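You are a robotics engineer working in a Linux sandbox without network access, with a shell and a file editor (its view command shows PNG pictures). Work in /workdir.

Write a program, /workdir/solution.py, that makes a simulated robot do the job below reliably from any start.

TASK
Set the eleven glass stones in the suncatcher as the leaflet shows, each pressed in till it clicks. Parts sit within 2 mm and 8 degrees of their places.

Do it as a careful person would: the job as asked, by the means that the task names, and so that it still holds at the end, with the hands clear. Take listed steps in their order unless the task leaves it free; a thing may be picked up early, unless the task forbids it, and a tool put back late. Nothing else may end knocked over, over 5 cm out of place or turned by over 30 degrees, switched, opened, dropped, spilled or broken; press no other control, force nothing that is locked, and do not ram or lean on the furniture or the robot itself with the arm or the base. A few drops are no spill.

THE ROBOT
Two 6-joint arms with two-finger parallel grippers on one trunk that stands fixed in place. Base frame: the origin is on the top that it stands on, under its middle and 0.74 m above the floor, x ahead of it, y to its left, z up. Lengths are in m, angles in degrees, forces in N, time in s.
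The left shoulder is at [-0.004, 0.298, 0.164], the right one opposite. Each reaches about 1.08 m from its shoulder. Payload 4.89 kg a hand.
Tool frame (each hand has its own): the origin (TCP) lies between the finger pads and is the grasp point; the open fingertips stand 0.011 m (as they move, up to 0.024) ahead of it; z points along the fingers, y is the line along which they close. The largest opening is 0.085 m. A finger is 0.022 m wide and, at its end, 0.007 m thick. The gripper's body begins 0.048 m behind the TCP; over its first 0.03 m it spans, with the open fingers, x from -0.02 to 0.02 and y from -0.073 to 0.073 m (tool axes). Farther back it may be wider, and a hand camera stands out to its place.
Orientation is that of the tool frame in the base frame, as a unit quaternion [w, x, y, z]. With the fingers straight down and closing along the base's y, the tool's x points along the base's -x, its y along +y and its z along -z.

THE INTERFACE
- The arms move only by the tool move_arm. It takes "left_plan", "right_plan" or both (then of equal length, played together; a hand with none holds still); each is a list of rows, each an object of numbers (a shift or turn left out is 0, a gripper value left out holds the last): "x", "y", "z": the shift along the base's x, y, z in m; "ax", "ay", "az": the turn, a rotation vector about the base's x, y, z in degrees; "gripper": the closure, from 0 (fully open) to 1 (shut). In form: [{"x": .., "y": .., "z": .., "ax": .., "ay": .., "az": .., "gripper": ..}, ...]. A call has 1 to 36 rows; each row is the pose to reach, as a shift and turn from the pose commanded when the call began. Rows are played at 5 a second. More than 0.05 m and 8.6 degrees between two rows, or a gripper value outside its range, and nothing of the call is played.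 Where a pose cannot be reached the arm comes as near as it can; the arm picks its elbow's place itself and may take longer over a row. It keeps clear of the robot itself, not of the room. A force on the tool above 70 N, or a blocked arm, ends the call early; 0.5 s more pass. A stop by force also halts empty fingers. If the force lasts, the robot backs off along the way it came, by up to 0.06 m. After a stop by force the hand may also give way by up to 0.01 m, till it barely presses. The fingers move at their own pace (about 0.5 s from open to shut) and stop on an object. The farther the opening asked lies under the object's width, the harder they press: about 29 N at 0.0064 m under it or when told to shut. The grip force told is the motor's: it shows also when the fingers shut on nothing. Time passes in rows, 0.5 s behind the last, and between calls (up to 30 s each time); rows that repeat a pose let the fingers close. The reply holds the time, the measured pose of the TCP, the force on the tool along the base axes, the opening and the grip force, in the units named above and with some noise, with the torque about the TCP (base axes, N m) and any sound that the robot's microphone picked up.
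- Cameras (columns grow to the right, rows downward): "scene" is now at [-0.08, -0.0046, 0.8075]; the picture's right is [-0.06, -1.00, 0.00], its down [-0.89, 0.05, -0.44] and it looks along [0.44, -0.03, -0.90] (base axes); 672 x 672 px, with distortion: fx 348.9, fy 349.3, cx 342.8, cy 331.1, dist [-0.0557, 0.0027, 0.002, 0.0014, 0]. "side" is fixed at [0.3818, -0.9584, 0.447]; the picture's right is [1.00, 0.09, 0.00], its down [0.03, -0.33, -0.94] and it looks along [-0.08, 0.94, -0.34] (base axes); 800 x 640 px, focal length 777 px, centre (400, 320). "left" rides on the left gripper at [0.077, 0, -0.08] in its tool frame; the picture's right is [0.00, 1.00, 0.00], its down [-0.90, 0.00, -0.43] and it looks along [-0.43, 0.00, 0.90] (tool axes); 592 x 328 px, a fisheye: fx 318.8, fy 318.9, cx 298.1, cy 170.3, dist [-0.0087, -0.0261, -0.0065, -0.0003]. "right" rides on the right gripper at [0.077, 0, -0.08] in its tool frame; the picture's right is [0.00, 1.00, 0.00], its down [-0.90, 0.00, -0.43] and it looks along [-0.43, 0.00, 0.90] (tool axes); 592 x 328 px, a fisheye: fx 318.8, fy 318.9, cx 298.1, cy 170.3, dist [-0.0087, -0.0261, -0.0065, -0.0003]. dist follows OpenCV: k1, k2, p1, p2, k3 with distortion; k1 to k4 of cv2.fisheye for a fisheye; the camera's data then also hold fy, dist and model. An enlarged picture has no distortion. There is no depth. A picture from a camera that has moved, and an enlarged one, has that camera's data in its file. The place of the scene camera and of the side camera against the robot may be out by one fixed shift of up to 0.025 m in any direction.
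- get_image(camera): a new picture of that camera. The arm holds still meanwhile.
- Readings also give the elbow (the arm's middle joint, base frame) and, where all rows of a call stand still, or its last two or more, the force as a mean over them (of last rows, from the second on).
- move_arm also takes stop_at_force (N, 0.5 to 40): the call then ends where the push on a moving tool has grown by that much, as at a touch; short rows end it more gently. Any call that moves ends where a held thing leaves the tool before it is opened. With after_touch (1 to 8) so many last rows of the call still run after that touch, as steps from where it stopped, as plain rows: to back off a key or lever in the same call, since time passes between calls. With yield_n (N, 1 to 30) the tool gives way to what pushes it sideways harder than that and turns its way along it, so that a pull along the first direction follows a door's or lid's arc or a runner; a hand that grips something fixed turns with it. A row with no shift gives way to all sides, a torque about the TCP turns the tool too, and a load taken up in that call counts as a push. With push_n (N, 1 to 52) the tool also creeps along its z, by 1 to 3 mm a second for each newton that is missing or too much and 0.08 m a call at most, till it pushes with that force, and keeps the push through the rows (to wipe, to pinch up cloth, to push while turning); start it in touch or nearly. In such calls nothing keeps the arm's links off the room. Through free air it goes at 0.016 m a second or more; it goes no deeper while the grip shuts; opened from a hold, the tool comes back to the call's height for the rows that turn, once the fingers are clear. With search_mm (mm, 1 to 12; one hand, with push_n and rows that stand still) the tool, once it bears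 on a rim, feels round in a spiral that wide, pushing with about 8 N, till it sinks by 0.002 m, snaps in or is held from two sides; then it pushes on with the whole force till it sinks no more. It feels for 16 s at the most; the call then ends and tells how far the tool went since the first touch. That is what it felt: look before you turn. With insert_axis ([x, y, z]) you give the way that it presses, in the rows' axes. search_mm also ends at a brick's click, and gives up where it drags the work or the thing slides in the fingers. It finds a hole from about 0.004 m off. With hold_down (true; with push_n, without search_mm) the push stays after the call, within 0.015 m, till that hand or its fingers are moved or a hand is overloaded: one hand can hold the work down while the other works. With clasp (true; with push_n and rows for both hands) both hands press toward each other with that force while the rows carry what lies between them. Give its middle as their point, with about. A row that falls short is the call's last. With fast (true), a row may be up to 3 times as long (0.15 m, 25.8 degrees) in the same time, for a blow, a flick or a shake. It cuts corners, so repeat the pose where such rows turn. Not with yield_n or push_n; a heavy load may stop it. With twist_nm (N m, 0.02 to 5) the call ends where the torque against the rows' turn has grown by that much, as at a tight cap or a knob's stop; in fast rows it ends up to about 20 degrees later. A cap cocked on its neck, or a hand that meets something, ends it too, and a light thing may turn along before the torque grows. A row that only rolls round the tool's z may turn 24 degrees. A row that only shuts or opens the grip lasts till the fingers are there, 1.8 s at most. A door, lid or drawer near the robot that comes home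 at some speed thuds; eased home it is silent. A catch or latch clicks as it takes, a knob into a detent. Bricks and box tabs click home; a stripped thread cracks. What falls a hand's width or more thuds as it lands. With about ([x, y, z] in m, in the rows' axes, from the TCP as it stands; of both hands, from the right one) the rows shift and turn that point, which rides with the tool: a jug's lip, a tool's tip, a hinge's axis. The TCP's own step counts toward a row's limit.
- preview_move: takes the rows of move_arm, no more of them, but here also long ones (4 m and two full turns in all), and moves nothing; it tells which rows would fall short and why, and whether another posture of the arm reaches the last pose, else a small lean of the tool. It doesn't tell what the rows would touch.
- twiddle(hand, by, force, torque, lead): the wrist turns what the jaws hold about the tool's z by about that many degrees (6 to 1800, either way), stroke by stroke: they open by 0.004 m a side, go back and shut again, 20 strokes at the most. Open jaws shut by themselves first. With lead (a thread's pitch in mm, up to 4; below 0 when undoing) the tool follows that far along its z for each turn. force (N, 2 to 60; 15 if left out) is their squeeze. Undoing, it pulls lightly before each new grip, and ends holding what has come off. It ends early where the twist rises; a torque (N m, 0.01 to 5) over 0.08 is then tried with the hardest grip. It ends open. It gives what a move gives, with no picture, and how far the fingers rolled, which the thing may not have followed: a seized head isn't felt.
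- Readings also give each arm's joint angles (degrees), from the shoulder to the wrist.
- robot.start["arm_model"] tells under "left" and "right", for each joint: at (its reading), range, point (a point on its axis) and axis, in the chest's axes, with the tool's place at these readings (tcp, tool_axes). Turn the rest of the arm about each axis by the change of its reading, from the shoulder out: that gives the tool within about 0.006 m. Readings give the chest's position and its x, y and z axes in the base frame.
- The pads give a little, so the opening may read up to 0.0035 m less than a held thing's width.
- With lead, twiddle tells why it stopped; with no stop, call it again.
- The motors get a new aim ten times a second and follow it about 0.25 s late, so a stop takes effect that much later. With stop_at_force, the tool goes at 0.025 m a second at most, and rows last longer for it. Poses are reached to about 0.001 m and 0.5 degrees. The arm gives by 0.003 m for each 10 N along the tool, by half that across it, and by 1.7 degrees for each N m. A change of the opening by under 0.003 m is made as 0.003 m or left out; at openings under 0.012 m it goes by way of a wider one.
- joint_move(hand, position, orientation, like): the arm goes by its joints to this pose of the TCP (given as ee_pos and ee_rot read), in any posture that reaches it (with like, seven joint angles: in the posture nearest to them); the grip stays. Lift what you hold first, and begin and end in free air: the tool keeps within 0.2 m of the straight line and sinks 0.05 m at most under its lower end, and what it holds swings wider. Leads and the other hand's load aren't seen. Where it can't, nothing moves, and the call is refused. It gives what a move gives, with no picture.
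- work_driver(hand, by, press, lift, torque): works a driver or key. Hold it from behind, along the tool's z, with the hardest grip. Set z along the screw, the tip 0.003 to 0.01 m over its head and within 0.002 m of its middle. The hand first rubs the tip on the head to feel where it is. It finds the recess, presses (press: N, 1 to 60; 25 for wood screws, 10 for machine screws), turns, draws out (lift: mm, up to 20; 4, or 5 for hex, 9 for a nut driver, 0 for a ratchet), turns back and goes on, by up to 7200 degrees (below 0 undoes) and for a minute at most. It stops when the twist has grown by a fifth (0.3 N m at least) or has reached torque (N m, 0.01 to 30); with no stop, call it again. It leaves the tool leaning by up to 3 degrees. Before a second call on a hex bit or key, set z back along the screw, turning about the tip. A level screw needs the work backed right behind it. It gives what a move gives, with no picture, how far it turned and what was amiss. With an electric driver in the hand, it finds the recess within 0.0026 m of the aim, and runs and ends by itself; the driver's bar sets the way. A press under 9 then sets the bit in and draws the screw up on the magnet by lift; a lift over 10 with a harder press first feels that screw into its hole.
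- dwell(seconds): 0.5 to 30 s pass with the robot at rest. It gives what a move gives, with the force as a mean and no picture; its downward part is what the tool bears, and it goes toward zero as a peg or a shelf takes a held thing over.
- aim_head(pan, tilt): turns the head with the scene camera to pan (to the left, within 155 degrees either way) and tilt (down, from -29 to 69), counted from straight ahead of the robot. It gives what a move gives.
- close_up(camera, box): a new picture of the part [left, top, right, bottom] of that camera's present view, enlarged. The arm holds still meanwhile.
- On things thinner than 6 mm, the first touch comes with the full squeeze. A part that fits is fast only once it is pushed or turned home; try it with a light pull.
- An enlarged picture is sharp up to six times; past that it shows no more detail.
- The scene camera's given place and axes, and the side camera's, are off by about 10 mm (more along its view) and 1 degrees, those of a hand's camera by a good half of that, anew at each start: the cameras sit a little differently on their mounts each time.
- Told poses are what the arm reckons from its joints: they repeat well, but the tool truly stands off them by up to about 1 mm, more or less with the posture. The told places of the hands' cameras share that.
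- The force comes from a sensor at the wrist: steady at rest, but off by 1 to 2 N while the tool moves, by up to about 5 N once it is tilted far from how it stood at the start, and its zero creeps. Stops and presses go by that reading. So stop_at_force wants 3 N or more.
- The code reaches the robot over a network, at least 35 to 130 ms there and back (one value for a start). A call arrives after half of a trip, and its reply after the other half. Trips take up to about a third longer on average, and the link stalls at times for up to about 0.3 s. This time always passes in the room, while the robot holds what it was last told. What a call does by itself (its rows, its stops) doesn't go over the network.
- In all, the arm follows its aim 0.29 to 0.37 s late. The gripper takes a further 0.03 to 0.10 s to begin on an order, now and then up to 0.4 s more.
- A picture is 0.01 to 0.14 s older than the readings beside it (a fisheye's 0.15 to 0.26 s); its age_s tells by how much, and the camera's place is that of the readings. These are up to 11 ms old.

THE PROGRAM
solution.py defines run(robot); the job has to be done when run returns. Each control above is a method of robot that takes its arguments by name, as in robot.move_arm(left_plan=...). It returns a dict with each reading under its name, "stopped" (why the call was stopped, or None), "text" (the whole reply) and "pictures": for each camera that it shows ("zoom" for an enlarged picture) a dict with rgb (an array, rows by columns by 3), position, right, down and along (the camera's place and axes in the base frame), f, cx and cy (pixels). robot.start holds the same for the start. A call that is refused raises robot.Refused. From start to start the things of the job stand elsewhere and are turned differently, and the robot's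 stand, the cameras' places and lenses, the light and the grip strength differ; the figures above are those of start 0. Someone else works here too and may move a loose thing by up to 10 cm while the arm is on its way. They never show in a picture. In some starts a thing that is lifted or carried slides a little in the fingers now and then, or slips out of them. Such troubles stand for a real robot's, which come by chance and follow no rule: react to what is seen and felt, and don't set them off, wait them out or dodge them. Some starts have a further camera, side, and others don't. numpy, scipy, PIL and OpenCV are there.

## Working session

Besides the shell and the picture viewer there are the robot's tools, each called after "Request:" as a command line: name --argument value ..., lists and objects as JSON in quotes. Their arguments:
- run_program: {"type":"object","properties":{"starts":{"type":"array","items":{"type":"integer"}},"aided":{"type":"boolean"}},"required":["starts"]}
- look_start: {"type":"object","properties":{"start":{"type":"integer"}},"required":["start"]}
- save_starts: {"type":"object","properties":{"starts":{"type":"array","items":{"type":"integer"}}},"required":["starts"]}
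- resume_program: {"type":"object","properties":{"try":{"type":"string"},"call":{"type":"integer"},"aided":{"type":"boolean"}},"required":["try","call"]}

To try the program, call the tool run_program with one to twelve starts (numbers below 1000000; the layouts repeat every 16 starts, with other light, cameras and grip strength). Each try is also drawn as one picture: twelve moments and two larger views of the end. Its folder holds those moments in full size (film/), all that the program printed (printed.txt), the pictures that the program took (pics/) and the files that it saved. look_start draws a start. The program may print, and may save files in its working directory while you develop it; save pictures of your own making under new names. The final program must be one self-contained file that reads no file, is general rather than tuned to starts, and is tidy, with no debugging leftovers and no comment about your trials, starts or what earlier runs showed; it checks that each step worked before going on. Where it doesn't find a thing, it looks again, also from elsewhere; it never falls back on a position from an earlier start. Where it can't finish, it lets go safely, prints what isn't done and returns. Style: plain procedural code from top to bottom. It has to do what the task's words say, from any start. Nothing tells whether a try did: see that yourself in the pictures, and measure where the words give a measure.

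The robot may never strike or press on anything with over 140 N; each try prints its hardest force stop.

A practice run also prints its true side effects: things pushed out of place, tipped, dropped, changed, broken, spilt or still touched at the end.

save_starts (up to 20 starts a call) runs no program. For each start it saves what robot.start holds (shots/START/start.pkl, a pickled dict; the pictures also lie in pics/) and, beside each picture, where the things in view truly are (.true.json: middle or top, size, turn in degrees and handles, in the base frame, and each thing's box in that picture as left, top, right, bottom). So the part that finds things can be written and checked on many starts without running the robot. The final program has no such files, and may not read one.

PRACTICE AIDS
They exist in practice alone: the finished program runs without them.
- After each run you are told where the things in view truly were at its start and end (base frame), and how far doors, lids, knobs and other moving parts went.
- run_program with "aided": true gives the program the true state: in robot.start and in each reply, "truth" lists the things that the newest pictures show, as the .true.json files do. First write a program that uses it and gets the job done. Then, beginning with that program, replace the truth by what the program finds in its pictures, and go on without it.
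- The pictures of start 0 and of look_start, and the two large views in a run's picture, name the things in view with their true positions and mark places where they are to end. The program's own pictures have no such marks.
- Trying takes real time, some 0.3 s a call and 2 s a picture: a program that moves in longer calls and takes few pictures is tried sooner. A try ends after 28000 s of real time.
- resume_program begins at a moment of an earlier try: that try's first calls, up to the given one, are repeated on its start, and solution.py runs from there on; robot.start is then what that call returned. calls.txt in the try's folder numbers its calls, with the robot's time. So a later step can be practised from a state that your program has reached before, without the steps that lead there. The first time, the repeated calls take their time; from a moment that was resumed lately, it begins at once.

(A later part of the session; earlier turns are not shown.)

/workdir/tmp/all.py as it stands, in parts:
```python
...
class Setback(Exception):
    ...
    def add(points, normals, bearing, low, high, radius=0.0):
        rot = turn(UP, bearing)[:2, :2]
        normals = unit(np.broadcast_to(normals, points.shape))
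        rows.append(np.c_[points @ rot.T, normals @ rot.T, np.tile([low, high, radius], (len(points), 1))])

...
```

Request:
run_program --starts '[200,201,202,203,204,205,206,207,208,209,210,211]'

```text
start 200: the program ran to its end; ended at 482 s after 346 calls; force stops 0; side effects: none; picture: runs/028_start200/film.png
truly, at the start (base frame, m): suncatcher frame middle [0.376, 0.082, 0.003], turned -64.0 degrees; large round stone middle [0.347, -0.156, 0.016], turned -111.0 degrees; oval stone middle [0.42, -0.104, 0.016], turned -60.0 degrees; oval stone middle [0.454, -0.221, 0.016], turned 78.0 degrees; oval stone middle [0.343, -0.245, 0.016], turned 8.0 degrees; oval stone middle [0.262, -0.204, 0.012], turned -13.0 degrees; oval stone middle [0.295, -0.148, 0.016], turned 65.0 degrees; small round stone middle [0.359, -0.098, 0.016], turned 60.0 degrees; small round stone middle [0.415, -0.205, 0.016], turned -104.0 degrees; small round stone middle [0.299, -0.289, 0.016], turned 14.0 degrees; small round stone middle [0.35, -0.205, 0.016], turned 83.0 degrees; small round stone middle [0.508, -0.285, 0.008], turned -87.0 degrees; leaflet middle [0.623, 0.039, 0.133], turned -90.0 degrees; teal t-shirt middle [0.43, -0.437, 0.032], its own corners (two of the hem, then the upper outer ends) [[0.435, -0.516, 0.001], [0.426, -0.444, 0.001], [0.528, -0.387, 0.001], [0.353, -0.492, 0.001]], the middle of its top edge [0.452, -0.353, 0.005], 20% lying open; white bead board middle [0.369, -0.19, 0.004], turned -90.0 degrees; window handle middle [0.779, -0.243, 0.587], turned to 0.0 degrees (shut 0.0, open 90.0)
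truly, at the end (base frame, m): suncatcher frame middle [0.377, 0.08, 0.003], turned -64.0 degrees; large round stone middle [0.37, 0.077, 0.011], turned -116.0 degrees; oval stone middle [0.328, 0.084, 0.011], turned 170.0 degrees; oval stone middle [0.35, 0.038, 0.011], turned 62.0 degrees; oval stone middle [0.4, 0.046, 0.011], turned -46.0 degrees; oval stone middle [0.409, 0.096, 0.011], turned 26.0 degrees; oval stone middle [0.364, 0.119, 0.011], turned -82.0 degrees; small round stone middle [0.324, 0.124, 0.011], turned -64.0 degrees; small round stone middle [0.38, 0.011, 0.011], turned -119.0 degrees; small round stone middle [0.311, 0.047, 0.011], turned -12.0 degrees; small round stone middle [0.401, 0.135, 0.011], turned -118.0 degrees; small round stone middle [0.435, 0.066, 0.011], turned -110.0 degrees; leaflet middle [0.623, 0.039, 0.133], turned -90.0 degrees; white bead board middle [0.369, -0.19, 0.004], turned -90.0 degrees
truly, parts that move: window handle turns from 0 (shut) to 90 (open) degrees: 0 at the start, 0 to 0 on the way, 0 at the end
All eleven stones are set.

start 201: the program ran to its end; ended at 500 s after 365 calls; force stops 0; side effects: none; picture: runs/028_start201/film.png
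truly, at the start (base frame, m): suncatcher frame middle [0.267, 0.059, 0.003], turned -104.0 degrees; large round stone middle [0.273, -0.202, 0.016], turned -49.0 degrees; oval stone middle [0.357, -0.107, 0.016], turned -135.0 degrees; oval stone middle [0.354, -0.229, 0.016], turned 28.0 degrees; oval stone middle [0.373, -0.166, 0.012], turned 111.0 degrees; oval stone middle [0.264, -0.089, 0.016], turned 68.0 degrees; oval stone middle [0.169, -0.226, 0.014], turned 148.0 degrees; small round stone middle [0.237, -0.141, 0.016], turned 168.0 degrees; small round stone middle [0.295, -0.135, 0.016], turned 63.0 degrees; small round stone middle [0.157, -0.183, 0.008], turned 12.0 degrees; small round stone middle [0.379, -0.301, 0.008], turned 22.0 degrees; small round stone middle [0.22, -0.309, 0.016], turned -19.0 degrees; leaflet middle [0.511, 0.064, 0.133], turned -90.0 degrees; teal t-shirt middle [0.33, -0.437, 0.032], its own corners (two of the hem, then the upper outer ends) [[0.335, -0.516, 0.001], [0.326, -0.444, 0.001], [0.428, -0.387, 0.001], [0.253, -0.492, 0.001]], the middle of its top edge [0.352, -0.353, 0.005], 20% lying open; white bead board middle [0.269, -0.19, 0.004], turned -90.0 degrees
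truly, at the end (base frame, m): suncatcher frame middle [0.269, 0.06, 0.003], turned -104.0 degrees; large round stone middle [0.261, 0.062, 0.011], turned -48.0 degrees; oval stone middle [0.233, 0.095, 0.011], turned 130.0 degrees; oval stone middle [0.284, 0.098, 0.011], turned 59.0 degrees; oval stone middle [0.221, 0.046, 0.011], turned 21.0 degrees; oval stone middle [0.263, 0.019, 0.011], turned 94.0 degrees; oval stone middle [0.302, 0.051, 0.011], turned 166.0 degrees; small round stone middle [0.303, 0.011, 0.011], turned -106.0 degrees; small round stone middle [0.322, 0.086, 0.011], turned 63.0 degrees; small round stone middle [0.225, 0.007, 0.011], turned -88.0 degrees; small round stone middle [0.197, 0.079, 0.011], turned 30.0 degrees; small round stone middle [0.257, 0.128, 0.011], turned -74.0 degrees; leaflet middle [0.511, 0.064, 0.133], turned -90.0 degrees; white bead board middle [0.269, -0.19, 0.004], turned -90.0 degrees
truly, parts that move: window handle turns from 0 (shut) to 90 (open) degrees: 0 at the start, 0 to 0 on the way, 0 at the end
Setback: the small stone is not where it was seen.
All eleven stones are set.

start 202: the program ran to its end; ended at 500 s after 346 calls; force stops 0; side effects: none; picture: runs/028_start202/film.png
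truly, at the start (base frame, m): suncatcher frame middle [0.28, 0.144, 0.003], turned 66.0 degrees; large round stone middle [0.259, -0.273, 0.016], turned 62.0 degrees; oval stone middle [0.442, -0.121, 0.008], turned 58.0 degrees; oval stone middle [0.345, -0.086, 0.016], turned -153.0 degrees; oval stone middle [0.474, -0.23, 0.008], turned -2.0 degrees; oval stone middle [0.352, -0.16, 0.016], turned -5.0 degrees; oval stone middle [0.257, -0.22, 0.016], turned 5.0 degrees; small round stone middle [0.441, -0.296, 0.008], turned -36.0 degrees; small round stone middle [0.202, -0.135, 0.009], turned -174.0 degrees; small round stone middle [0.403, -0.178, 0.016], turned 46.0 degrees; small round stone middle [0.351, -0.216, 0.016], turned -95.0 degrees; small round stone middle [0.288, -0.16, 0.016], turned -10.0 degrees; leaflet middle [0.579, 0.031, 0.133], turned -90.0 degrees; window handle middle [0.729, -0.244, 0.587], turned to 0.0 degrees (shut 0.0, open 90.0); teal t-shirt middle [0.38, -0.437, 0.032], its own corners (two of the hem, then the upper outer ends) [[0.384, -0.516, 0.001], [0.376, -0.444, 0.001], [0.478, -0.388, 0.001], [0.303, -0.492, 0.001]], the middle of its top edge [0.402, -0.353, 0.005], 20% lying open; white bead board middle [0.319, -0.19, 0.004], turned -90.0 degrees
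truly, at the end (base frame, m): suncatcher frame middle [0.278, 0.144, 0.003], turned 66.0 degrees; large round stone middle [0.286, 0.141, 0.011], turned 66.0 degrees; oval stone middle [0.247, 0.158, 0.011], turned -25.0 degrees; oval stone middle [0.291, 0.183, 0.011], turned 85.0 degrees; oval stone middle [0.257, 0.109, 0.011], turned -132.0 degrees; oval stone middle [0.307, 0.103, 0.011], turned -59.0 degrees; oval stone middle [0.328, 0.15, 0.011], turned 12.0 degrees; small round stone middle [0.346, 0.114, 0.011], turned 111.0 degrees; small round stone middle [0.221, 0.127, 0.011], turned 176.0 degrees; small round stone middle [0.279, 0.075, 0.011], turned 40.0 degrees; small round stone middle [0.33, 0.19, 0.011], turned -94.0 degrees; small round stone middle [0.253, 0.198, 0.011], turned 133.0 degrees; leaflet middle [0.579, 0.031, 0.133], turned -90.0 degrees; white bead board middle [0.319, -0.19, 0.004], turned -90.0 degrees
truly, parts that move: window handle turns from 0 (shut) to 90 (open) degrees: 0 at the start, 0 to 0 on the way, 0 at the end
All eleven stones are set.

start 203: the program ran to its end; ended at 551 s after 392 calls; force stops 0; side effects: none; picture: runs/028_start203/film.png
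truly, at the start (base frame, m): suncatcher frame middle [0.23, 0.112, 0.003], turned 144.0 degrees; large round stone middle [0.372, -0.173, 0.013], turned 162.0 degrees; oval stone middle [0.274, -0.168, 0.016], turned 151.0 degrees; oval stone middle [0.33, -0.11, 0.016], turned 86.0 degrees; oval stone middle [0.401, -0.308, 0.008], turned -22.0 degrees; oval stone middle [0.155, -0.158, 0.008], turned -145.0 degrees; oval stone middle [0.217, -0.189, 0.016], turned -22.0 degrees; small round stone middle [0.331, -0.338, 0.008], turned -114.0 degrees; small round stone middle [0.286, -0.28, 0.016], turned 96.0 degrees; small round stone middle [0.399, -0.235, 0.008], turned -5.0 degrees; small round stone middle [0.235, -0.265, 0.016], turned -148.0 degrees; small round stone middle [0.194, -0.26, 0.016], turned -152.0 degrees; leaflet middle [0.517, 0.024, 0.133], turned -87.0 degrees; teal t-shirt middle [0.33, -0.437, 0.032], its own corners (two of the hem, then the upper outer ends) [[0.334, -0.516, 0.001], [0.326, -0.444, 0.001], [0.428, -0.388, 0.001], [0.253, -0.492, 0.001]], the middle of its top edge [0.352, -0.353, 0.005], 20% lying open; window handle middle [0.679, -0.244, 0.587], turned to 0.0 degrees (shut 0.0, open 90.0); white bead board middle [0.269, -0.19, 0.004], turned -90.0 degrees
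truly, at the end (base frame, m): suncatcher frame middle [0.23, 0.114, 0.003], turned 145.0 degrees; large round stone middle [0.235, 0.121, 0.011], turned 161.0 degrees; oval stone middle [0.234, 0.164, 0.011], turned -90.0 degrees; oval stone middle [0.275, 0.134, 0.011], turned 19.0 degrees; oval stone middle [0.21, 0.086, 0.011], turned -125.0 degrees; oval stone middle [0.26, 0.086, 0.011], turned 127.0 degrees; oval stone middle [0.194, 0.134, 0.011], turned 162.0 degrees; small round stone middle [0.195, 0.174, 0.011], turned -159.0 degrees; small round stone middle [0.172, 0.1, 0.011], turned -27.0 degrees; small round stone middle [0.273, 0.174, 0.011], turned -6.0 degrees; small round stone middle [0.235, 0.055, 0.011], turned -36.0 degrees; small round stone middle [0.298, 0.101, 0.011], turned -155.0 degrees; leaflet middle [0.517, 0.024, 0.133], turned -87.0 degrees; white bead board middle [0.269, -0.19, 0.004], turned -90.0 degrees
truly, parts that move: window handle turns from 0 (shut) to 90 (open) degrees: 0 at the start, 0 to 0 on the way, 0 at the end
All eleven stones are set.

start 204: the program ran to its end; ended at 573 s after 405 calls; force stops 0; side effects: none; picture: runs/028_start204/film.png
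truly, at the start (base frame, m): suncatcher frame middle [0.193, 0.084, 0.003], turned -179.0 degrees; large round stone middle [0.268, -0.172, 0.016], turned 147.0 degrees; oval stone middle [0.23, -0.106, 0.016], turned 78.0 degrees; oval stone middle [0.281, -0.22, 0.016], turned 7.0 degrees; oval stone middle [0.232, -0.267, 0.016], turned -87.0 degrees; oval stone middle [0.157, -0.1, 0.016], turned 13.0 degrees; oval stone middle [0.345, -0.235, 0.008], turned 69.0 degrees; small round stone middle [0.327, -0.123, 0.008], turned 34.0 degrees; small round stone middle [0.143, -0.202, 0.016], turned -77.0 degrees; small round stone middle [0.313, -0.303, 0.016], turned -87.0 degrees; small round stone middle [0.166, -0.31, 0.016], turned 13.0 degrees; small round stone middle [0.359, -0.159, 0.008], turned 87.0 degrees; leaflet middle [0.477, 0.054, 0.133], turned -92.0 degrees; teal t-shirt middle [0.28, -0.437, 0.032], its own corners (two of the hem, then the upper outer ends) [[0.285, -0.516, 0.001], [0.276, -0.444, 0.001], [0.378, -0.387, 0.001], [0.203, -0.492, 0.001]], the middle of its top edge [0.302, -0.353, 0.005], 20% lying open; window handle middle [0.629, -0.243, 0.587], turned to 0.0 degrees (shut 0.0, open 90.0)
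truly, at the end (base frame, m): suncatcher frame middle [0.193, 0.082, 0.003], turned -180.0 degrees; large round stone middle [0.193, 0.09, 0.011], turned 144.0 degrees; oval stone middle [0.152, 0.076, 0.011], turned -162.0 degrees; oval stone middle [0.218, 0.125, 0.011], turned -125.0 degrees; oval stone middle [0.193, 0.047, 0.011], turned -90.0 degrees; oval stone middle [0.234, 0.077, 0.011], turned -18.0 degrees; oval stone middle [0.168, 0.124, 0.011], turned 125.0 degrees; small round stone middle [0.232, 0.037, 0.011], turned 123.0 degrees; small round stone middle [0.13, 0.11, 0.011], turned -179.0 degrees; small round stone middle [0.193, 0.156, 0.011], turned -79.0 degrees; small round stone middle [0.154, 0.036, 0.011], turned 9.0 degrees; small round stone middle [0.256, 0.111, 0.011], turned 72.0 degrees; leaflet middle [0.477, 0.054, 0.133], turned -92.0 degrees; white bead board middle [0.219, -0.19, 0.004], turned -90.0 degrees
truly, parts that move: window handle turns from 0 (shut) to 90 (open) degrees: 0 at the start, 0 to 0 on the way, 0 at the end
Setback: the stone slipped out of the fingers.
All eleven stones are set.

start 205: the program ran to its end; ended at 550 s after 380 calls; force stops 0; side effects: none; picture: runs/028_start205/film.png
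truly, at the start (base frame, m): suncatcher frame middle [0.286, 0.179, 0.003], turned 8.0 degrees; large round stone middle [0.283, -0.125, 0.016], turned 177.0 degrees; oval stone middle [0.404, -0.16, 0.008], turned 79.0 degrees; oval stone middle [0.307, -0.181, 0.016], turned 50.0 degrees; oval stone middle [0.273, -0.254, 0.016], turned 118.0 degrees; oval stone middle [0.352, -0.04, 0.016], turned -13.0 degrees; oval stone middle [0.223, -0.189, 0.016], turned -177.0 degrees; small round stone middle [0.251, -0.06, 0.016], turned -142.0 degrees; small round stone middle [0.358, -0.152, 0.016], turned 96.0 degrees; small round stone middle [0.393, -0.085, 0.008], turned -119.0 degrees; small round stone middle [0.215, -0.246, 0.016], turned 16.0 degrees; small round stone middle [0.157, -0.041, 0.008], turned -95.0 degrees; leaflet middle [0.519, 0.115, 0.133], turned -90.0 degrees; window handle middle [0.679, -0.194, 0.587], turned to 0.0 degrees (shut 0.0, open 90.0); teal t-shirt middle [0.33, -0.387, 0.032], its own corners (two of the hem, then the upper outer ends) [[0.334, -0.466, 0.001], [0.326, -0.394, 0.001], [0.428, -0.338, 0.001], [0.253, -0.442, 0.001]], the middle of its top edge [0.352, -0.303, 0.005], 20% lying open
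truly, at the end (base frame, m): suncatcher frame middle [0.289, 0.179, 0.003], turned 7.0 degrees; large round stone middle [0.29, 0.171, 0.011], turned 175.0 degrees; oval stone middle [0.269, 0.133, 0.011], turned 61.0 degrees; oval stone middle [0.284, 0.214, 0.011], turned -83.0 degrees; oval stone middle [0.248, 0.179, 0.011], turned 170.0 degrees; oval stone middle [0.329, 0.189, 0.011], turned 26.0 degrees; oval stone middle [0.319, 0.14, 0.011], turned 133.0 degrees; small round stone middle [0.322, 0.229, 0.011], turned 23.0 degrees; small round stone middle [0.298, 0.106, 0.011], turned 87.0 degrees; small round stone middle [0.355, 0.159, 0.011], turned -126.0 degrees; small round stone middle [0.245, 0.219, 0.011], turned -75.0 degrees; small round stone middle [0.23, 0.143, 0.011], turned 175.0 degrees; leaflet middle [0.519, 0.115, 0.133], turned -90.0 degrees; white bead board middle [0.269, -0.14, 0.004], turned -90.0 degrees
truly, parts that move: window handle turns from 0 (shut) to 90 (open) degrees: 0 at the start, 0 to 0 on the way, 0 at the end
Setback: the fingers did not close on the oval stone as they should.
All eleven stones are set.

start 206: the program ran to its end; ended at 532 s after 382 calls; force stops 0; side effects: none; picture: runs/028_start206/film.png
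truly, at the start (base frame, m): suncatcher frame middle [0.191, 0.129, 0.003], turned -158.0 degrees; large round stone middle [0.154, -0.268, 0.016], turned -54.0 degrees; oval stone middle [0.139, -0.197, 0.016], turned 12.0 degrees; oval stone middle [0.185, -0.104, 0.016], turned 68.0 degrees; oval stone middle [0.245, -0.297, 0.016], turned 82.0 degrees; oval stone middle [0.114, -0.113, 0.012], turned -53.0 degrees; oval stone middle [0.272, -0.192, 0.016], turned 59.0 degrees; small round stone middle [0.35, -0.188, 0.008], turned -53.0 degrees; small round stone middle [0.353, -0.144, 0.008], turned 18.0 degrees; small round stone middle [0.349, -0.304, 0.008], turned 6.0 degrees; small round stone middle [0.282, -0.139, 0.016], turned 59.0 degrees; small round stone middle [0.284, -0.276, 0.016], turned -100.0 degrees; leaflet middle [0.473, 0.118, 0.133], turned -91.0 degrees; window handle middle [0.629, -0.244, 0.587], turned to 0.0 degrees (shut 0.0, open 90.0); teal t-shirt middle [0.28, -0.437, 0.032], its own corners (two of the hem, then the upper outer ends) [[0.284, -0.516, 0.001], [0.276, -0.444, 0.001], [0.378, -0.388, 0.001], [0.203, -0.492, 0.001]], the middle of its top edge [0.302, -0.353, 0.005], 20% lying open
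truly, at the end (base frame, m): suncatcher frame middle [0.19, 0.097, 0.003], turned -159.0 degrees; large round stone middle [0.187, 0.105, 0.011], turned -57.0 degrees; oval stone middle [0.198, 0.147, 0.011], turned -106.0 degrees; oval stone middle [0.23, 0.107, 0.011], turned -178.0 degrees; oval stone middle [0.202, 0.065, 0.011], turned 111.0 degrees; oval stone middle [0.151, 0.129, 0.011], turned -33.0 degrees; oval stone middle [0.153, 0.078, 0.011], turned 38.0 degrees; small round stone middle [0.242, 0.069, 0.011], turned -69.0 degrees; small round stone middle [0.169, 0.042, 0.011], turned -44.0 degrees; small round stone middle [0.121, 0.102, 0.011], turned -135.0 degrees; small round stone middle [0.238, 0.146, 0.011], turned 60.0 degrees; small round stone middle [0.164, 0.167, 0.011], turned -37.0 degrees; leaflet middle [0.473, 0.118, 0.133], turned -91.0 degrees; white bead board middle [0.219, -0.19, 0.004], turned -90.0 degrees
truly, parts that move: window handle turns from 0 (shut) to 90 (open) degrees: 0 at the start, 0 to 0 on the way, 0 at the end
All eleven stones are set.

start 207: the program ran to its end; ended at 493 s after 346 calls; force stops 0; side effects: none; picture: runs/028_start207/film.png
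truly, at the start (base frame, m): suncatcher frame middle [0.376, 0.164, 0.003], turned -154.0 degrees; large round stone middle [0.357, -0.099, 0.016], turned -173.0 degrees; oval stone middle [0.256, -0.14, 0.008], turned -169.0 degrees; oval stone middle [0.256, -0.059, 0.008], turned -106.0 degrees; oval stone middle [0.342, -0.169, 0.016], turned -24.0 degrees; oval stone middle [0.432, -0.1, 0.016], turned -107.0 degrees; oval stone middle [0.285, -0.236, 0.016], turned 70.0 degrees; small round stone middle [0.477, -0.156, 0.008], turned -77.0 degrees; small round stone middle [0.414, -0.16, 0.016], turned -84.0 degrees; small round stone middle [0.38, -0.248, 0.016], turned 34.0 degrees; small round stone middle [0.478, -0.256, 0.008], turned 55.0 degrees; small round stone middle [0.325, -0.057, 0.016], turned 55.0 degrees; leaflet middle [0.626, 0.127, 0.133], turned -89.0 degrees; teal t-shirt middle [0.43, -0.387, 0.032], its own corners (two of the hem, then the upper outer ends) [[0.434, -0.466, 0.001], [0.426, -0.394, 0.001], [0.528, -0.338, 0.001], [0.353, -0.442, 0.001]], the middle of its top edge [0.452, -0.303, 0.005], 20% lying open; window handle middle [0.779, -0.194, 0.587], turned to 0.0 degrees (shut 0.0, open 90.0); white bead board middle [0.369, -0.14, 0.004], turned -90.0 degrees
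truly, at the end (base frame, m): suncatcher frame middle [0.377, 0.163, 0.003], turned -154.0 degrees; large round stone middle [0.374, 0.17, 0.011], turned -179.0 degrees; oval stone middle [0.381, 0.212, 0.011], turned -101.0 degrees; oval stone middle [0.343, 0.14, 0.011], turned -136.0 degrees; oval stone middle [0.336, 0.191, 0.011], turned -29.0 degrees; oval stone middle [0.392, 0.131, 0.011], turned -65.0 degrees; oval stone middle [0.416, 0.176, 0.011], turned -172.0 degrees; small round stone middle [0.432, 0.139, 0.011], turned 58.0 degrees; small round stone middle [0.308, 0.161, 0.011], turned 130.0 degrees; small round stone middle [0.422, 0.216, 0.011], turned 38.0 degrees; small round stone middle [0.362, 0.105, 0.011], turned -10.0 degrees; small round stone middle [0.345, 0.23, 0.011], turned -156.0 degrees; leaflet middle [0.626, 0.127, 0.133], turned -89.0 degrees; white bead board middle [0.369, -0.14, 0.004], turned -90.0 degrees
truly, parts that move: window handle turns from 0 (shut) to 90 (open) degrees: 0 at the start, 0 to 0 on the way, 0 at the end
All eleven stones are set.

start 208: the program ran to its end; ended at 539 s after 369 calls; force stops 0; side effects: none; picture: runs/028_start208/film.png
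truly, at the start (base frame, m): suncatcher frame middle [0.311, 0.131, 0.003], turned 33.0 degrees; large round stone middle [0.42, -0.109, 0.014], turned -78.0 degrees; oval stone middle [0.453, -0.303, 0.008], turned -64.0 degrees; oval stone middle [0.263, -0.313, 0.016], turned -162.0 degrees; oval stone middle [0.311, -0.144, 0.016], turned 54.0 degrees; oval stone middle [0.226, -0.086, 0.016], turned -154.0 degrees; oval stone middle [0.353, -0.28, 0.016], turned -140.0 degrees; small round stone middle [0.339, -0.206, 0.016], turned -32.0 degrees; small round stone middle [0.459, -0.209, 0.008], turned 89.0 degrees; small round stone middle [0.365, -0.141, 0.016], turned -168.0 degrees; small round stone middle [0.255, -0.255, 0.016], turned -99.0 degrees; small round stone middle [0.438, -0.177, 0.008], turned 82.0 degrees; leaflet middle [0.578, 0.035, 0.133], turned -92.0 degrees; teal t-shirt middle [0.38, -0.437, 0.032], its own corners (two of the hem, then the upper outer ends) [[0.385, -0.516, 0.001], [0.376, -0.444, 0.001], [0.478, -0.387, 0.001], [0.303, -0.492, 0.001]], the middle of its top edge [0.402, -0.353, 0.005], 20% lying open; white bead board middle [0.319, -0.19, 0.004], turned -90.0 degrees
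truly, at the end (base frame, m): suncatcher frame middle [0.311, 0.129, 0.003], turned 32.0 degrees; large round stone middle [0.316, 0.122, 0.011], turned -84.0 degrees; oval stone middle [0.274, 0.112, 0.011], turned -167.0 degrees; oval stone middle [0.313, 0.079, 0.011], turned -94.0 degrees; oval stone middle [0.356, 0.106, 0.011], turned 158.0 degrees; oval stone middle [0.344, 0.155, 0.011], turned -129.0 degrees; oval stone middle [0.293, 0.159, 0.011], turned -59.0 degrees; small round stone middle [0.321, 0.188, 0.011], turned 131.0 degrees; small round stone middle [0.38, 0.138, 0.011], turned 53.0 degrees; small round stone middle [0.273, 0.072, 0.011], turned 164.0 degrees; small round stone middle [0.255, 0.147, 0.011], turned 134.0 degrees; small round stone middle [0.351, 0.066, 0.011], turned 69.0 degrees; leaflet middle [0.578, 0.035, 0.133], turned -92.0 degrees; white bead board middle [0.319, -0.19, 0.004], turned -90.0 degrees
All eleven stones are set.

start 209: the program ran to its end; ended at 627 s after 413 calls; force stops 0; side effects: none; picture: runs/028_start209/film.png
truly, at the start (base frame, m): suncatcher frame middle [0.21, 0.13, 0.003], turned 63.0 degrees; large round stone middle [0.325, -0.177, 0.012], turned -99.0 degrees; oval stone middle [0.235, -0.088, 0.016], turned -85.0 degrees; oval stone middle [0.348, -0.27, 0.008], turned -76.0 degrees; oval stone middle [0.327, -0.11, 0.008], turned 88.0 degrees; oval stone middle [0.157, -0.138, 0.016], turned -118.0 degrees; oval stone middle [0.273, -0.204, 0.016], turned 128.0 degrees; small round stone middle [0.14, -0.229, 0.016], turned 161.0 degrees; small round stone middle [0.159, -0.305, 0.016], turned 35.0 degrees; small round stone middle [0.239, -0.267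, 0.016], turned -13.0 degrees; small round stone middle [0.172, -0.088, 0.016], turned -128.0 degrees; small round stone middle [0.111, -0.126, 0.008], turned 119.0 degrees; leaflet middle [0.477, 0.07, 0.133], turned -90.0 degrees; teal t-shirt middle [0.28, -0.437, 0.032], its own corners (two of the hem, then the upper outer ends) [[0.285, -0.516, 0.001], [0.276, -0.444, 0.001], [0.378, -0.387, 0.001], [0.203, -0.492, 0.001]], the middle of its top edge [0.302, -0.353, 0.005], 20% lying open; window handle middle [0.629, -0.243, 0.587], turned to 0.0 degrees (shut 0.0, open 90.0); white bead board middle [0.219, -0.19, 0.004], turned -90.0 degrees
truly, at the end (base frame, m): suncatcher frame middle [0.211, 0.13, 0.003], turned 63.0 degrees; large round stone middle [0.218, 0.126, 0.011], turned -108.0 degrees; oval stone middle [0.18, 0.146, 0.011], turned -28.0 degrees; oval stone middle [0.188, 0.096, 0.011], turned 46.0 degrees; oval stone middle [0.225, 0.169, 0.011], turned -100.0 degrees; oval stone middle [0.237, 0.088, 0.011], turned -63.0 degrees; oval stone middle [0.26, 0.133, 0.011], turned -170.0 degrees; small round stone middle [0.153, 0.116, 0.011], turned 125.0 degrees; small round stone middle [0.208, 0.061, 0.011], turned 52.0 degrees; small round stone middle [0.265, 0.173, 0.011], turned 172.0 degrees; small round stone middle [0.188, 0.185, 0.011], turned 117.0 degrees; small round stone middle [0.277, 0.096, 0.011], turned 155.0 degrees; leaflet middle [0.477, 0.07, 0.133], turned -90.0 degrees; white bead board middle [0.219, -0.19, 0.004], turned -90.0 degrees
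truly, parts that move: window handle turns from 0 (shut) to 90 (open) degrees: 0 at the start, 0 to 0 on the way, 0 at the end
Setback: the small stone is not where it was seen.
All eleven stones are set.

start 210: the program ran to its end; ended at 565 s after 369 calls; force stops 0; side effects: none; picture: runs/028_start210/film.png
truly, at the start (base frame, m): suncatcher frame middle [0.238, 0.134, 0.003], turned -111.0 degrees; large round stone middle [0.222, -0.247, 0.016], turned -85.0 degrees; oval stone middle [0.396, -0.12, 0.008], turned 81.0 degrees; oval stone middle [0.304, -0.171, 0.016], turned -35.0 degrees; oval stone middle [0.245, -0.121, 0.016], turned 48.0 degrees; oval stone middle [0.154, -0.057, 0.008], turned -11.0 degrees; oval stone middle [0.254, -0.195, 0.016], turned 81.0 degrees; small round stone middle [0.223, -0.055, 0.016], turned -122.0 degrees; small round stone middle [0.36, -0.036, 0.016], turned -141.0 degrees; small round stone middle [0.262, -0.075, 0.016], turned 109.0 degrees; small round stone middle [0.403, -0.168, 0.008], turned 161.0 degrees; small round stone middle [0.331, -0.221, 0.016], turned 178.0 degrees; leaflet middle [0.528, 0.146, 0.133], turned -91.0 degrees; window handle middle [0.679, -0.194, 0.587], turned to 0.0 degrees (shut 0.0, open 90.0); teal t-shirt middle [0.33, -0.387, 0.032], its own corners (two of the hem, then the upper outer ends) [[0.334, -0.466, 0.001], [0.326, -0.394, 0.001], [0.428, -0.338, 0.001], [0.253, -0.442, 0.001]], the middle of its top edge [0.352, -0.303, 0.005], 20% lying open
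truly, at the end (base frame, m): suncatcher frame middle [0.237, 0.135, 0.003], turned -111.0 degrees; large round stone middle [0.23, 0.138, 0.011], turned -85.0 degrees; oval stone middle [0.27, 0.122, 0.011], turned 159.0 degrees; oval stone middle [0.206, 0.174, 0.011], turned 123.0 degrees; oval stone middle [0.227, 0.095, 0.011], turned 87.0 degrees; oval stone middle [0.257, 0.171, 0.011], turned -128.0 degrees; oval stone middle [0.188, 0.127, 0.011], turned -165.0 degrees; small round stone middle [0.293, 0.154, 0.011], turned -148.0 degrees; small round stone middle [0.168, 0.162, 0.011], turned 84.0 degrees; small round stone middle [0.265, 0.082, 0.011], turned 80.0 degrees; small round stone middle [0.188, 0.087, 0.011], turned 150.0 degrees; small round stone middle [0.233, 0.204, 0.011], turned -12.0 degrees; leaflet middle [0.528, 0.146, 0.133], turned -91.0 degrees; white bead board middle [0.269, -0.14, 0.004], turned -90.0 degrees
truly, parts that move: window handle turns from 0 (shut) to 90 (open) degrees: 0 at the start, 0 to 0 on the way, 0 at the end
All eleven stones are set.

start 211: the program ran to its end; ended at 514 s after 349 calls; force stops 0; side effects: none; picture: runs/028_start211/film.png
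truly, at the start (base frame, m): suncatcher frame middle [0.182, 0.184, 0.003], turned 26.0 degrees; large round stone middle [0.271, -0.214, 0.016], turned -93.0 degrees; oval stone middle [0.203, -0.055, 0.016], turned -3.0 degrees; oval stone middle [0.212, -0.258, 0.016], turned -83.0 degrees; oval stone middle [0.139, -0.063, 0.016], turned -57.0 degrees; oval stone middle [0.15, -0.25, 0.016], turned -114.0 degrees; oval stone middle [0.172, -0.128, 0.016], turned 72.0 degrees; small round stone middle [0.262, -0.139, 0.016], turned 92.0 degrees; small round stone middle [0.352, -0.163, 0.008], turned -176.0 degrees; small round stone middle [0.351, -0.228, 0.008], turned 57.0 degrees; small round stone middle [0.329, -0.05, 0.008], turned 101.0 degrees; small round stone middle [0.223, -0.18, 0.016], turned -87.0 degrees; leaflet middle [0.468, 0.125, 0.133], turned -91.0 degrees; window handle middle [0.629, -0.194, 0.587], turned to 0.0 degrees (shut 0.0, open 90.0)
truly, at the end (base frame, m): suncatcher frame middle [0.184, 0.184, 0.003], turned 24.0 degrees; large round stone middle [0.188, 0.176, 0.011], turned -100.0 degrees; oval stone middle [0.145, 0.172, 0.011], turned -173.0 degrees; oval stone middle [0.219, 0.205, 0.011], turned 42.0 degrees; oval stone middle [0.225, 0.155, 0.011], turned -30.0 degrees; oval stone middle [0.179, 0.134, 0.011], turned -102.0 degrees; oval stone middle [0.17, 0.216, 0.011], turned -66.0 degrees; small round stone middle [0.215, 0.116, 0.011], turned 70.0 degrees; small round stone middle [0.13, 0.209, 0.011], turned -47.0 degrees; small round stone middle [0.201, 0.241, 0.011], turned 55.0 degrees; small round stone middle [0.139, 0.132, 0.011], turned -16.0 degrees; small round stone middle [0.253, 0.184, 0.011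], turned -98.0 degrees; leaflet middle [0.468, 0.125, 0.133], turned -91.0 degrees; white bead board middle [0.219, -0.14, 0.004], turned -90.0 degrees
truly, parts that move: window handle turns from 0 (shut) to 90 (open) degrees: 0 at the start, 0 to 0 on the way, 0 at the end
All eleven stones are set.
```

```bash
cd /workdir; cat > tmp/verify028.py <<'EOF'
import numpy as np
# start: frame(x,y,yaw), large, ovals (x,y,yaw), smalls
D={
200:((377,80,-64),(370,77),[(328,84,170),(350,38,62),(400,46,-46),(409,96,26),(364,119,-82)],[(324,124),(380,11),(311,47),(401,135),(435,66)]),
201:((269,60,-104),(261,62),[(233,95,130),(284,98,59),(221,46,21),(263,19,94),(302,51,166)],[(303,11),(322,86),(225,7),(197,79),(257,128)]),
202:((278,144,66),(286,141),[(247,158,-25),(291,183,85),(257,109,-132),(307,103,-59),(328,150,12)],[(346,114),(221,127),(279,75),(330,190),(253,198)]),
203:((230,114,145),(235,121),[(234,164,-90),(275,134,19),(210,86,-125),(260,86,127),(194,134,162)],[(195,174),(172,100),(273,174),(235,55),(298,101)]),
204:((193,82,-180),(193,90),[(152,76,-162),(218,125,-125),(193,47,-90),(234,77,-18),(168,124,125)],[(232,37),(130,110),(193,156),(154,36),(256,111)]),
205:((289,179,7),(290,171),[(269,133,61),(284,214,-83),(248,179,170),(329,189,26),(319,140,133)],[(322,229),(298,106),(355,159),(245,219),(230,143)]),
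206:((190,97,-159),(187,105),[(198,147,-106),(230,107,-178),(202,65,111),(151,129,-33),(153,78,38)],[(242,69),(169,42),(121,102),(238,146),(164,167)]),
207:((377,163,-154),(374,170),[(381,212,-101),(343,140,-136),(336,191,-29),(392,131,-65),(416,176,-172)],[(432,139),(308,161),(422,216),(362,105),(345,230)]),
208:((311,129,32),(316,122),[(274,112,-167),(313,79,-94),(356,106,158),(344,155,-129),(293,159,-59)],[(321,188),(380,138),(273,72),(255,147),(351,66)]),
209:((211,130,63),(218,126),[(180,146,-28),(188,96,46),(225,169,-100),(237,88,-63),(260,133,-170)],[(153,116),(208,61),(265,173),(188,185),(277,96)]),
210:((237,135,-111),(230,138),[(270,122,159),(206,174,123),(227,95,87),(257,171,-128),(188,127,-165)],[(293,154),(168,162),(265,82),(188,87),(233,204)]),
211:((184,184,24),(188,176),[(145,172,-173),(219,205,42),(225,155,-30),(179,134,-102),(170,216,-66)],[(215,116),(130,209),(201,241),(139,132),(253,184)]),
}
u=lambda a:np.array([np.cos(np.radians(a)),np.sin(np.radians(a))])
for s,(f,L,O,S) in D.items():
    loop=f[2]+90; c=np.array(f[:2])-8*u(loop)
    e=[np.linalg.norm(L-c)]; an=[]; ko=set(); ks=set()
    for x,y,t in O:
        d=[np.linalg.norm(c+43*u(loop+72*k)-(x,y)) for k in range(5)];k=int(np.argmin(d));ko.add(k);e.append(d[k]);an.append(abs((t-loop-72*k+90)%180-90))
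    for p in S:
        d=[np.linalg.norm(c+66*u(loop+36+72*k)-p) for k in range(5)];k=int(np.argmin(d));ks.add(k);e.append(d[k])
    print(s,'max off %.1f mm'%max(e),'max oval turn %d deg'%max(an),len(ko),len(ks))
EOF
python3 tmp/verify028.py
```

```text
200 max off 1.0 mm max oval turn 0 deg 5 5
201 max off 1.6 mm max oval turn 1 deg 5 5
202 max off 1.3 mm max oval turn 1 deg 5 5
203 max off 1.0 mm max oval turn 1 deg 5 5
204 max off 0.8 mm max oval turn 1 deg 5 5
205 max off 0.8 mm max oval turn 1 deg 5 5
206 max off 1.7 mm max oval turn 1 deg 5 5
207 max off 1.0 mm max oval turn 1 deg 5 5
208 max off 1.2 mm max oval turn 1 deg 5 5
209 max off 0.7 mm max oval turn 1 deg 5 5
210 max off 1.0 mm max oval turn 1 deg 5 5
211 max off 1.0 mm max oval turn 1 deg 5 5
```

View /workdir/runs/028_start204/film.png

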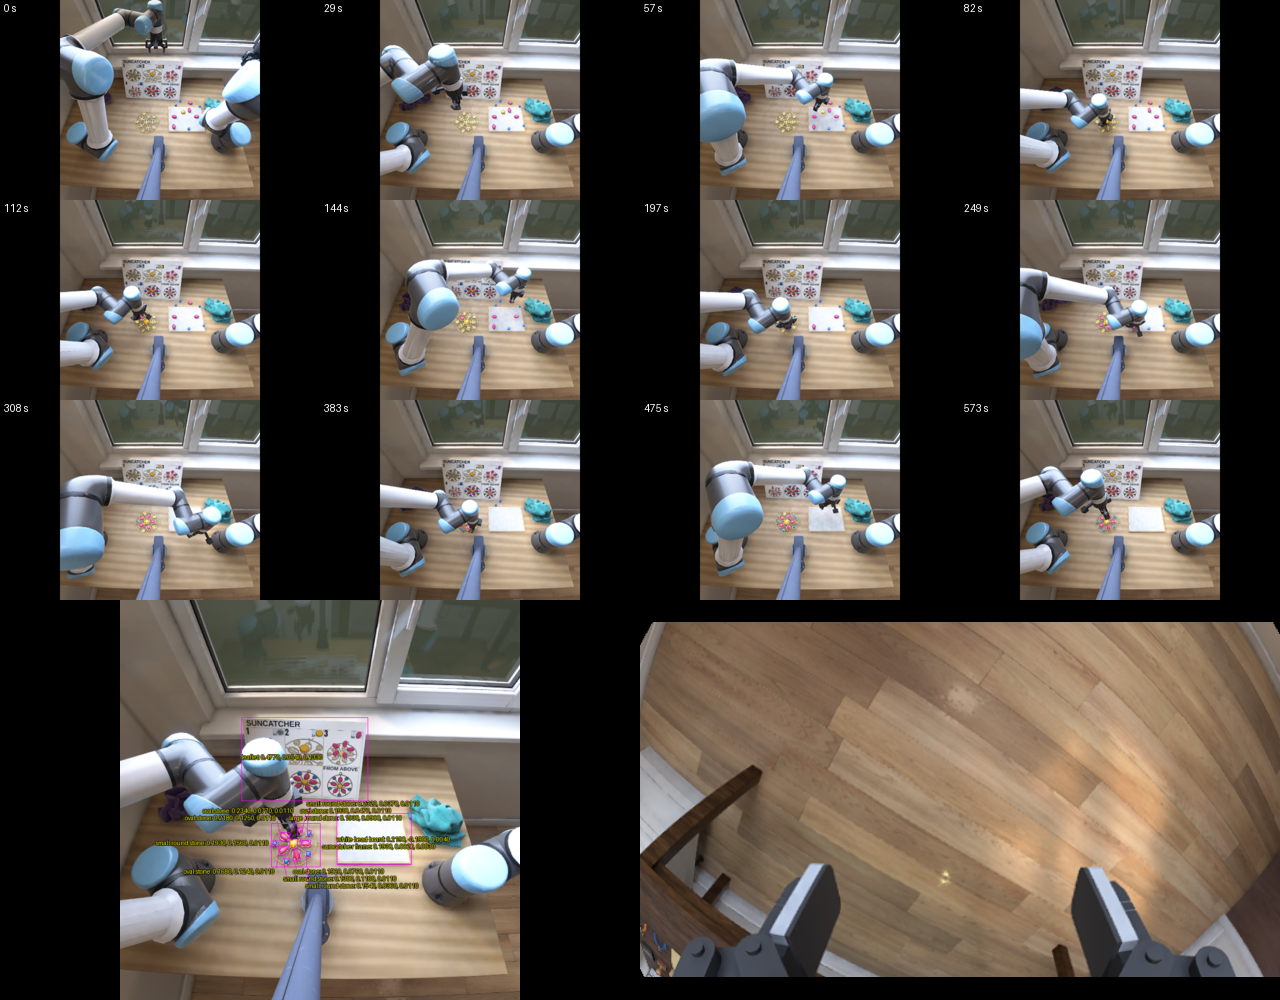

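```bash
cd /workdir; sed -n 1,420p src/30_pictures.py | head -330
```

```text
# ---------------------------------------------------------------- pictures

def make_view(picture, hand):
    """A picture with the hand's pose, the lens's data and, per pixel, how well it shows each colour."""
    logs = np.log(cv2.GaussianBlur(picture["rgb"].astype(np.float32), (0, 0), 0.7) + 6)
    u, v = logs[..., 0] - logs[..., 1], logs[..., 1] - logs[..., 2]
    gold = np.minimum(v - 1.3 * u, 0.5 + 4 * u)
    gold -= np.median(gold[np.abs(gold) < 0.3])
    return SimpleNamespace(
        hand=hand, f=picture["f"], centre=np.array([picture["cx"], picture["cy"]]),
        dist=picture["dist"] if picture.get("model") == "fisheye" else None,
        size=np.array(u.shape[::-1]), logs=logs, gold=gold,
        colour={"large": gold - 0.2,
                "oval": np.minimum(u - v - 0.45, 3 * (u + v) + 0.3),
                "small": np.minimum(-u - v - 0.35, 3 * (0.35 * u - v))})


def told_camera(picture, hand):
    """The camera's pose in the tool frame, as the robot tells it."""
    axes = np.c_[picture["right"], picture["down"], picture["along"]]
    return compose(invert(hand), (np.array(picture["position"], float), Rotation.from_matrix(axes).as_matrix()))


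def camera_on(hand, mount):
    """The camera's pose; the mount is the error of the told one: a shift in mm and a turn in degrees."""
    return compose(compose(hand, job.told_camera), (mount[:3] / 1000, from_rotvec(mount[3:])))


def camera_pose(view):
    return camera_on(view.hand, job.mount)


def to_pixels(view, camera, points):
    local = (points - camera[0]) @ camera[1]
    flat = local[..., :2] / np.maximum(local[..., 2:], 1e-4)
    if view.dist is not None:
        radius = np.linalg.norm(flat, axis=-1, keepdims=True) + 1e-9
        t = np.minimum(np.arctan(radius), 1.25)
        flat = flat / radius * t * np.polyval([*view.dist[::-1], 1], t * t)
    return flat * view.f + view.centre


def to_rays(view, camera, pixels):
    flat = (pixels - view.centre) / view.f
    if view.dist is not None:
        radius = np.linalg.norm(flat, axis=-1, keepdims=True) + 1e-9
        t = radius
        for _ in range(6):
            t = radius / np.polyval([*view.dist[::-1], 1], t * t)
        flat = flat / radius * np.tan(t)
    return unit(np.concatenate([flat, np.ones_like(flat[..., :1])], axis=-1) @ camera[1].T)


def to_level(view, pixels, height):
    """The points at this height that these pixels show."""
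    camera = camera_pose(view)
    rays = to_rays(view, camera, pixels)
    return camera[0] + rays * (height - camera[0][2]) / np.minimum(rays[..., 2:], -1e-3)


def sample(image, pixels):
    return map_coordinates(image, [pixels[..., 1], pixels[..., 0]], order=1, cval=np.nan)


def in_clear_view(view, pixels):
    """Which pixels lie inside the picture and, in a whole one, beside the fingers."""
    inside = ((pixels > 1) & (pixels < view.size - 2)).all(axis=-1)
    if view.dist is None:
        return inside
    across = np.abs(pixels[..., 0] - view.centre[0])
    return inside & (across < 270) & (pixels[..., 1] < 185)


def grid(corner, shape, cell):
    return np.moveaxis(np.mgrid[:shape[0], :shape[1]], 0, -1) * cell + corner


def top_view(views, layer, cells, height):
    """A layer of the pictures, laid flat on these cells; NaN where no picture shows them."""
    points = np.dstack([cells, np.full(cells.shape[:2], height)])
    result = np.full(cells.shape[:2], np.nan, np.float32)
    nearest = np.full(cells.shape[:2], np.inf)
    for view in views:
        camera = camera_pose(view)
        pixels = to_pixels(view, camera, points)
        distance = np.linalg.norm(points - camera[0], axis=-1)
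        better = in_clear_view(view, pixels) & (distance < nearest)
        result[better], nearest[better] = sample(layer(view), pixels[better]), distance[better]
    return result


def best_match(image, cells, reach, pattern, yaws, method):
    """Slide and turn pattern(x, y) over a top view. Gives the best score and (x, y, yaw)."""
    cell = cells[1, 0, 0] - cells[0, 0, 0]
    half = round(reach / cell)
    patch = grid(-half * cell, (2 * half + 1, 2 * half + 1), cell)
    best = (-np.inf, None)
    for yaw in yaws:
        local = patch @ turn(UP, yaw)[:2, :2]
        scores = cv2.matchTemplate(image, pattern(local[..., 0], local[..., 1]).astype(np.float32), method)
        row, column = np.unravel_index(np.argmax(scores), scores.shape)
        if scores[row, column] > best[0]:
            best = (scores[row, column], np.r_[cells[row + half, column + half], yaw])
    return best
```

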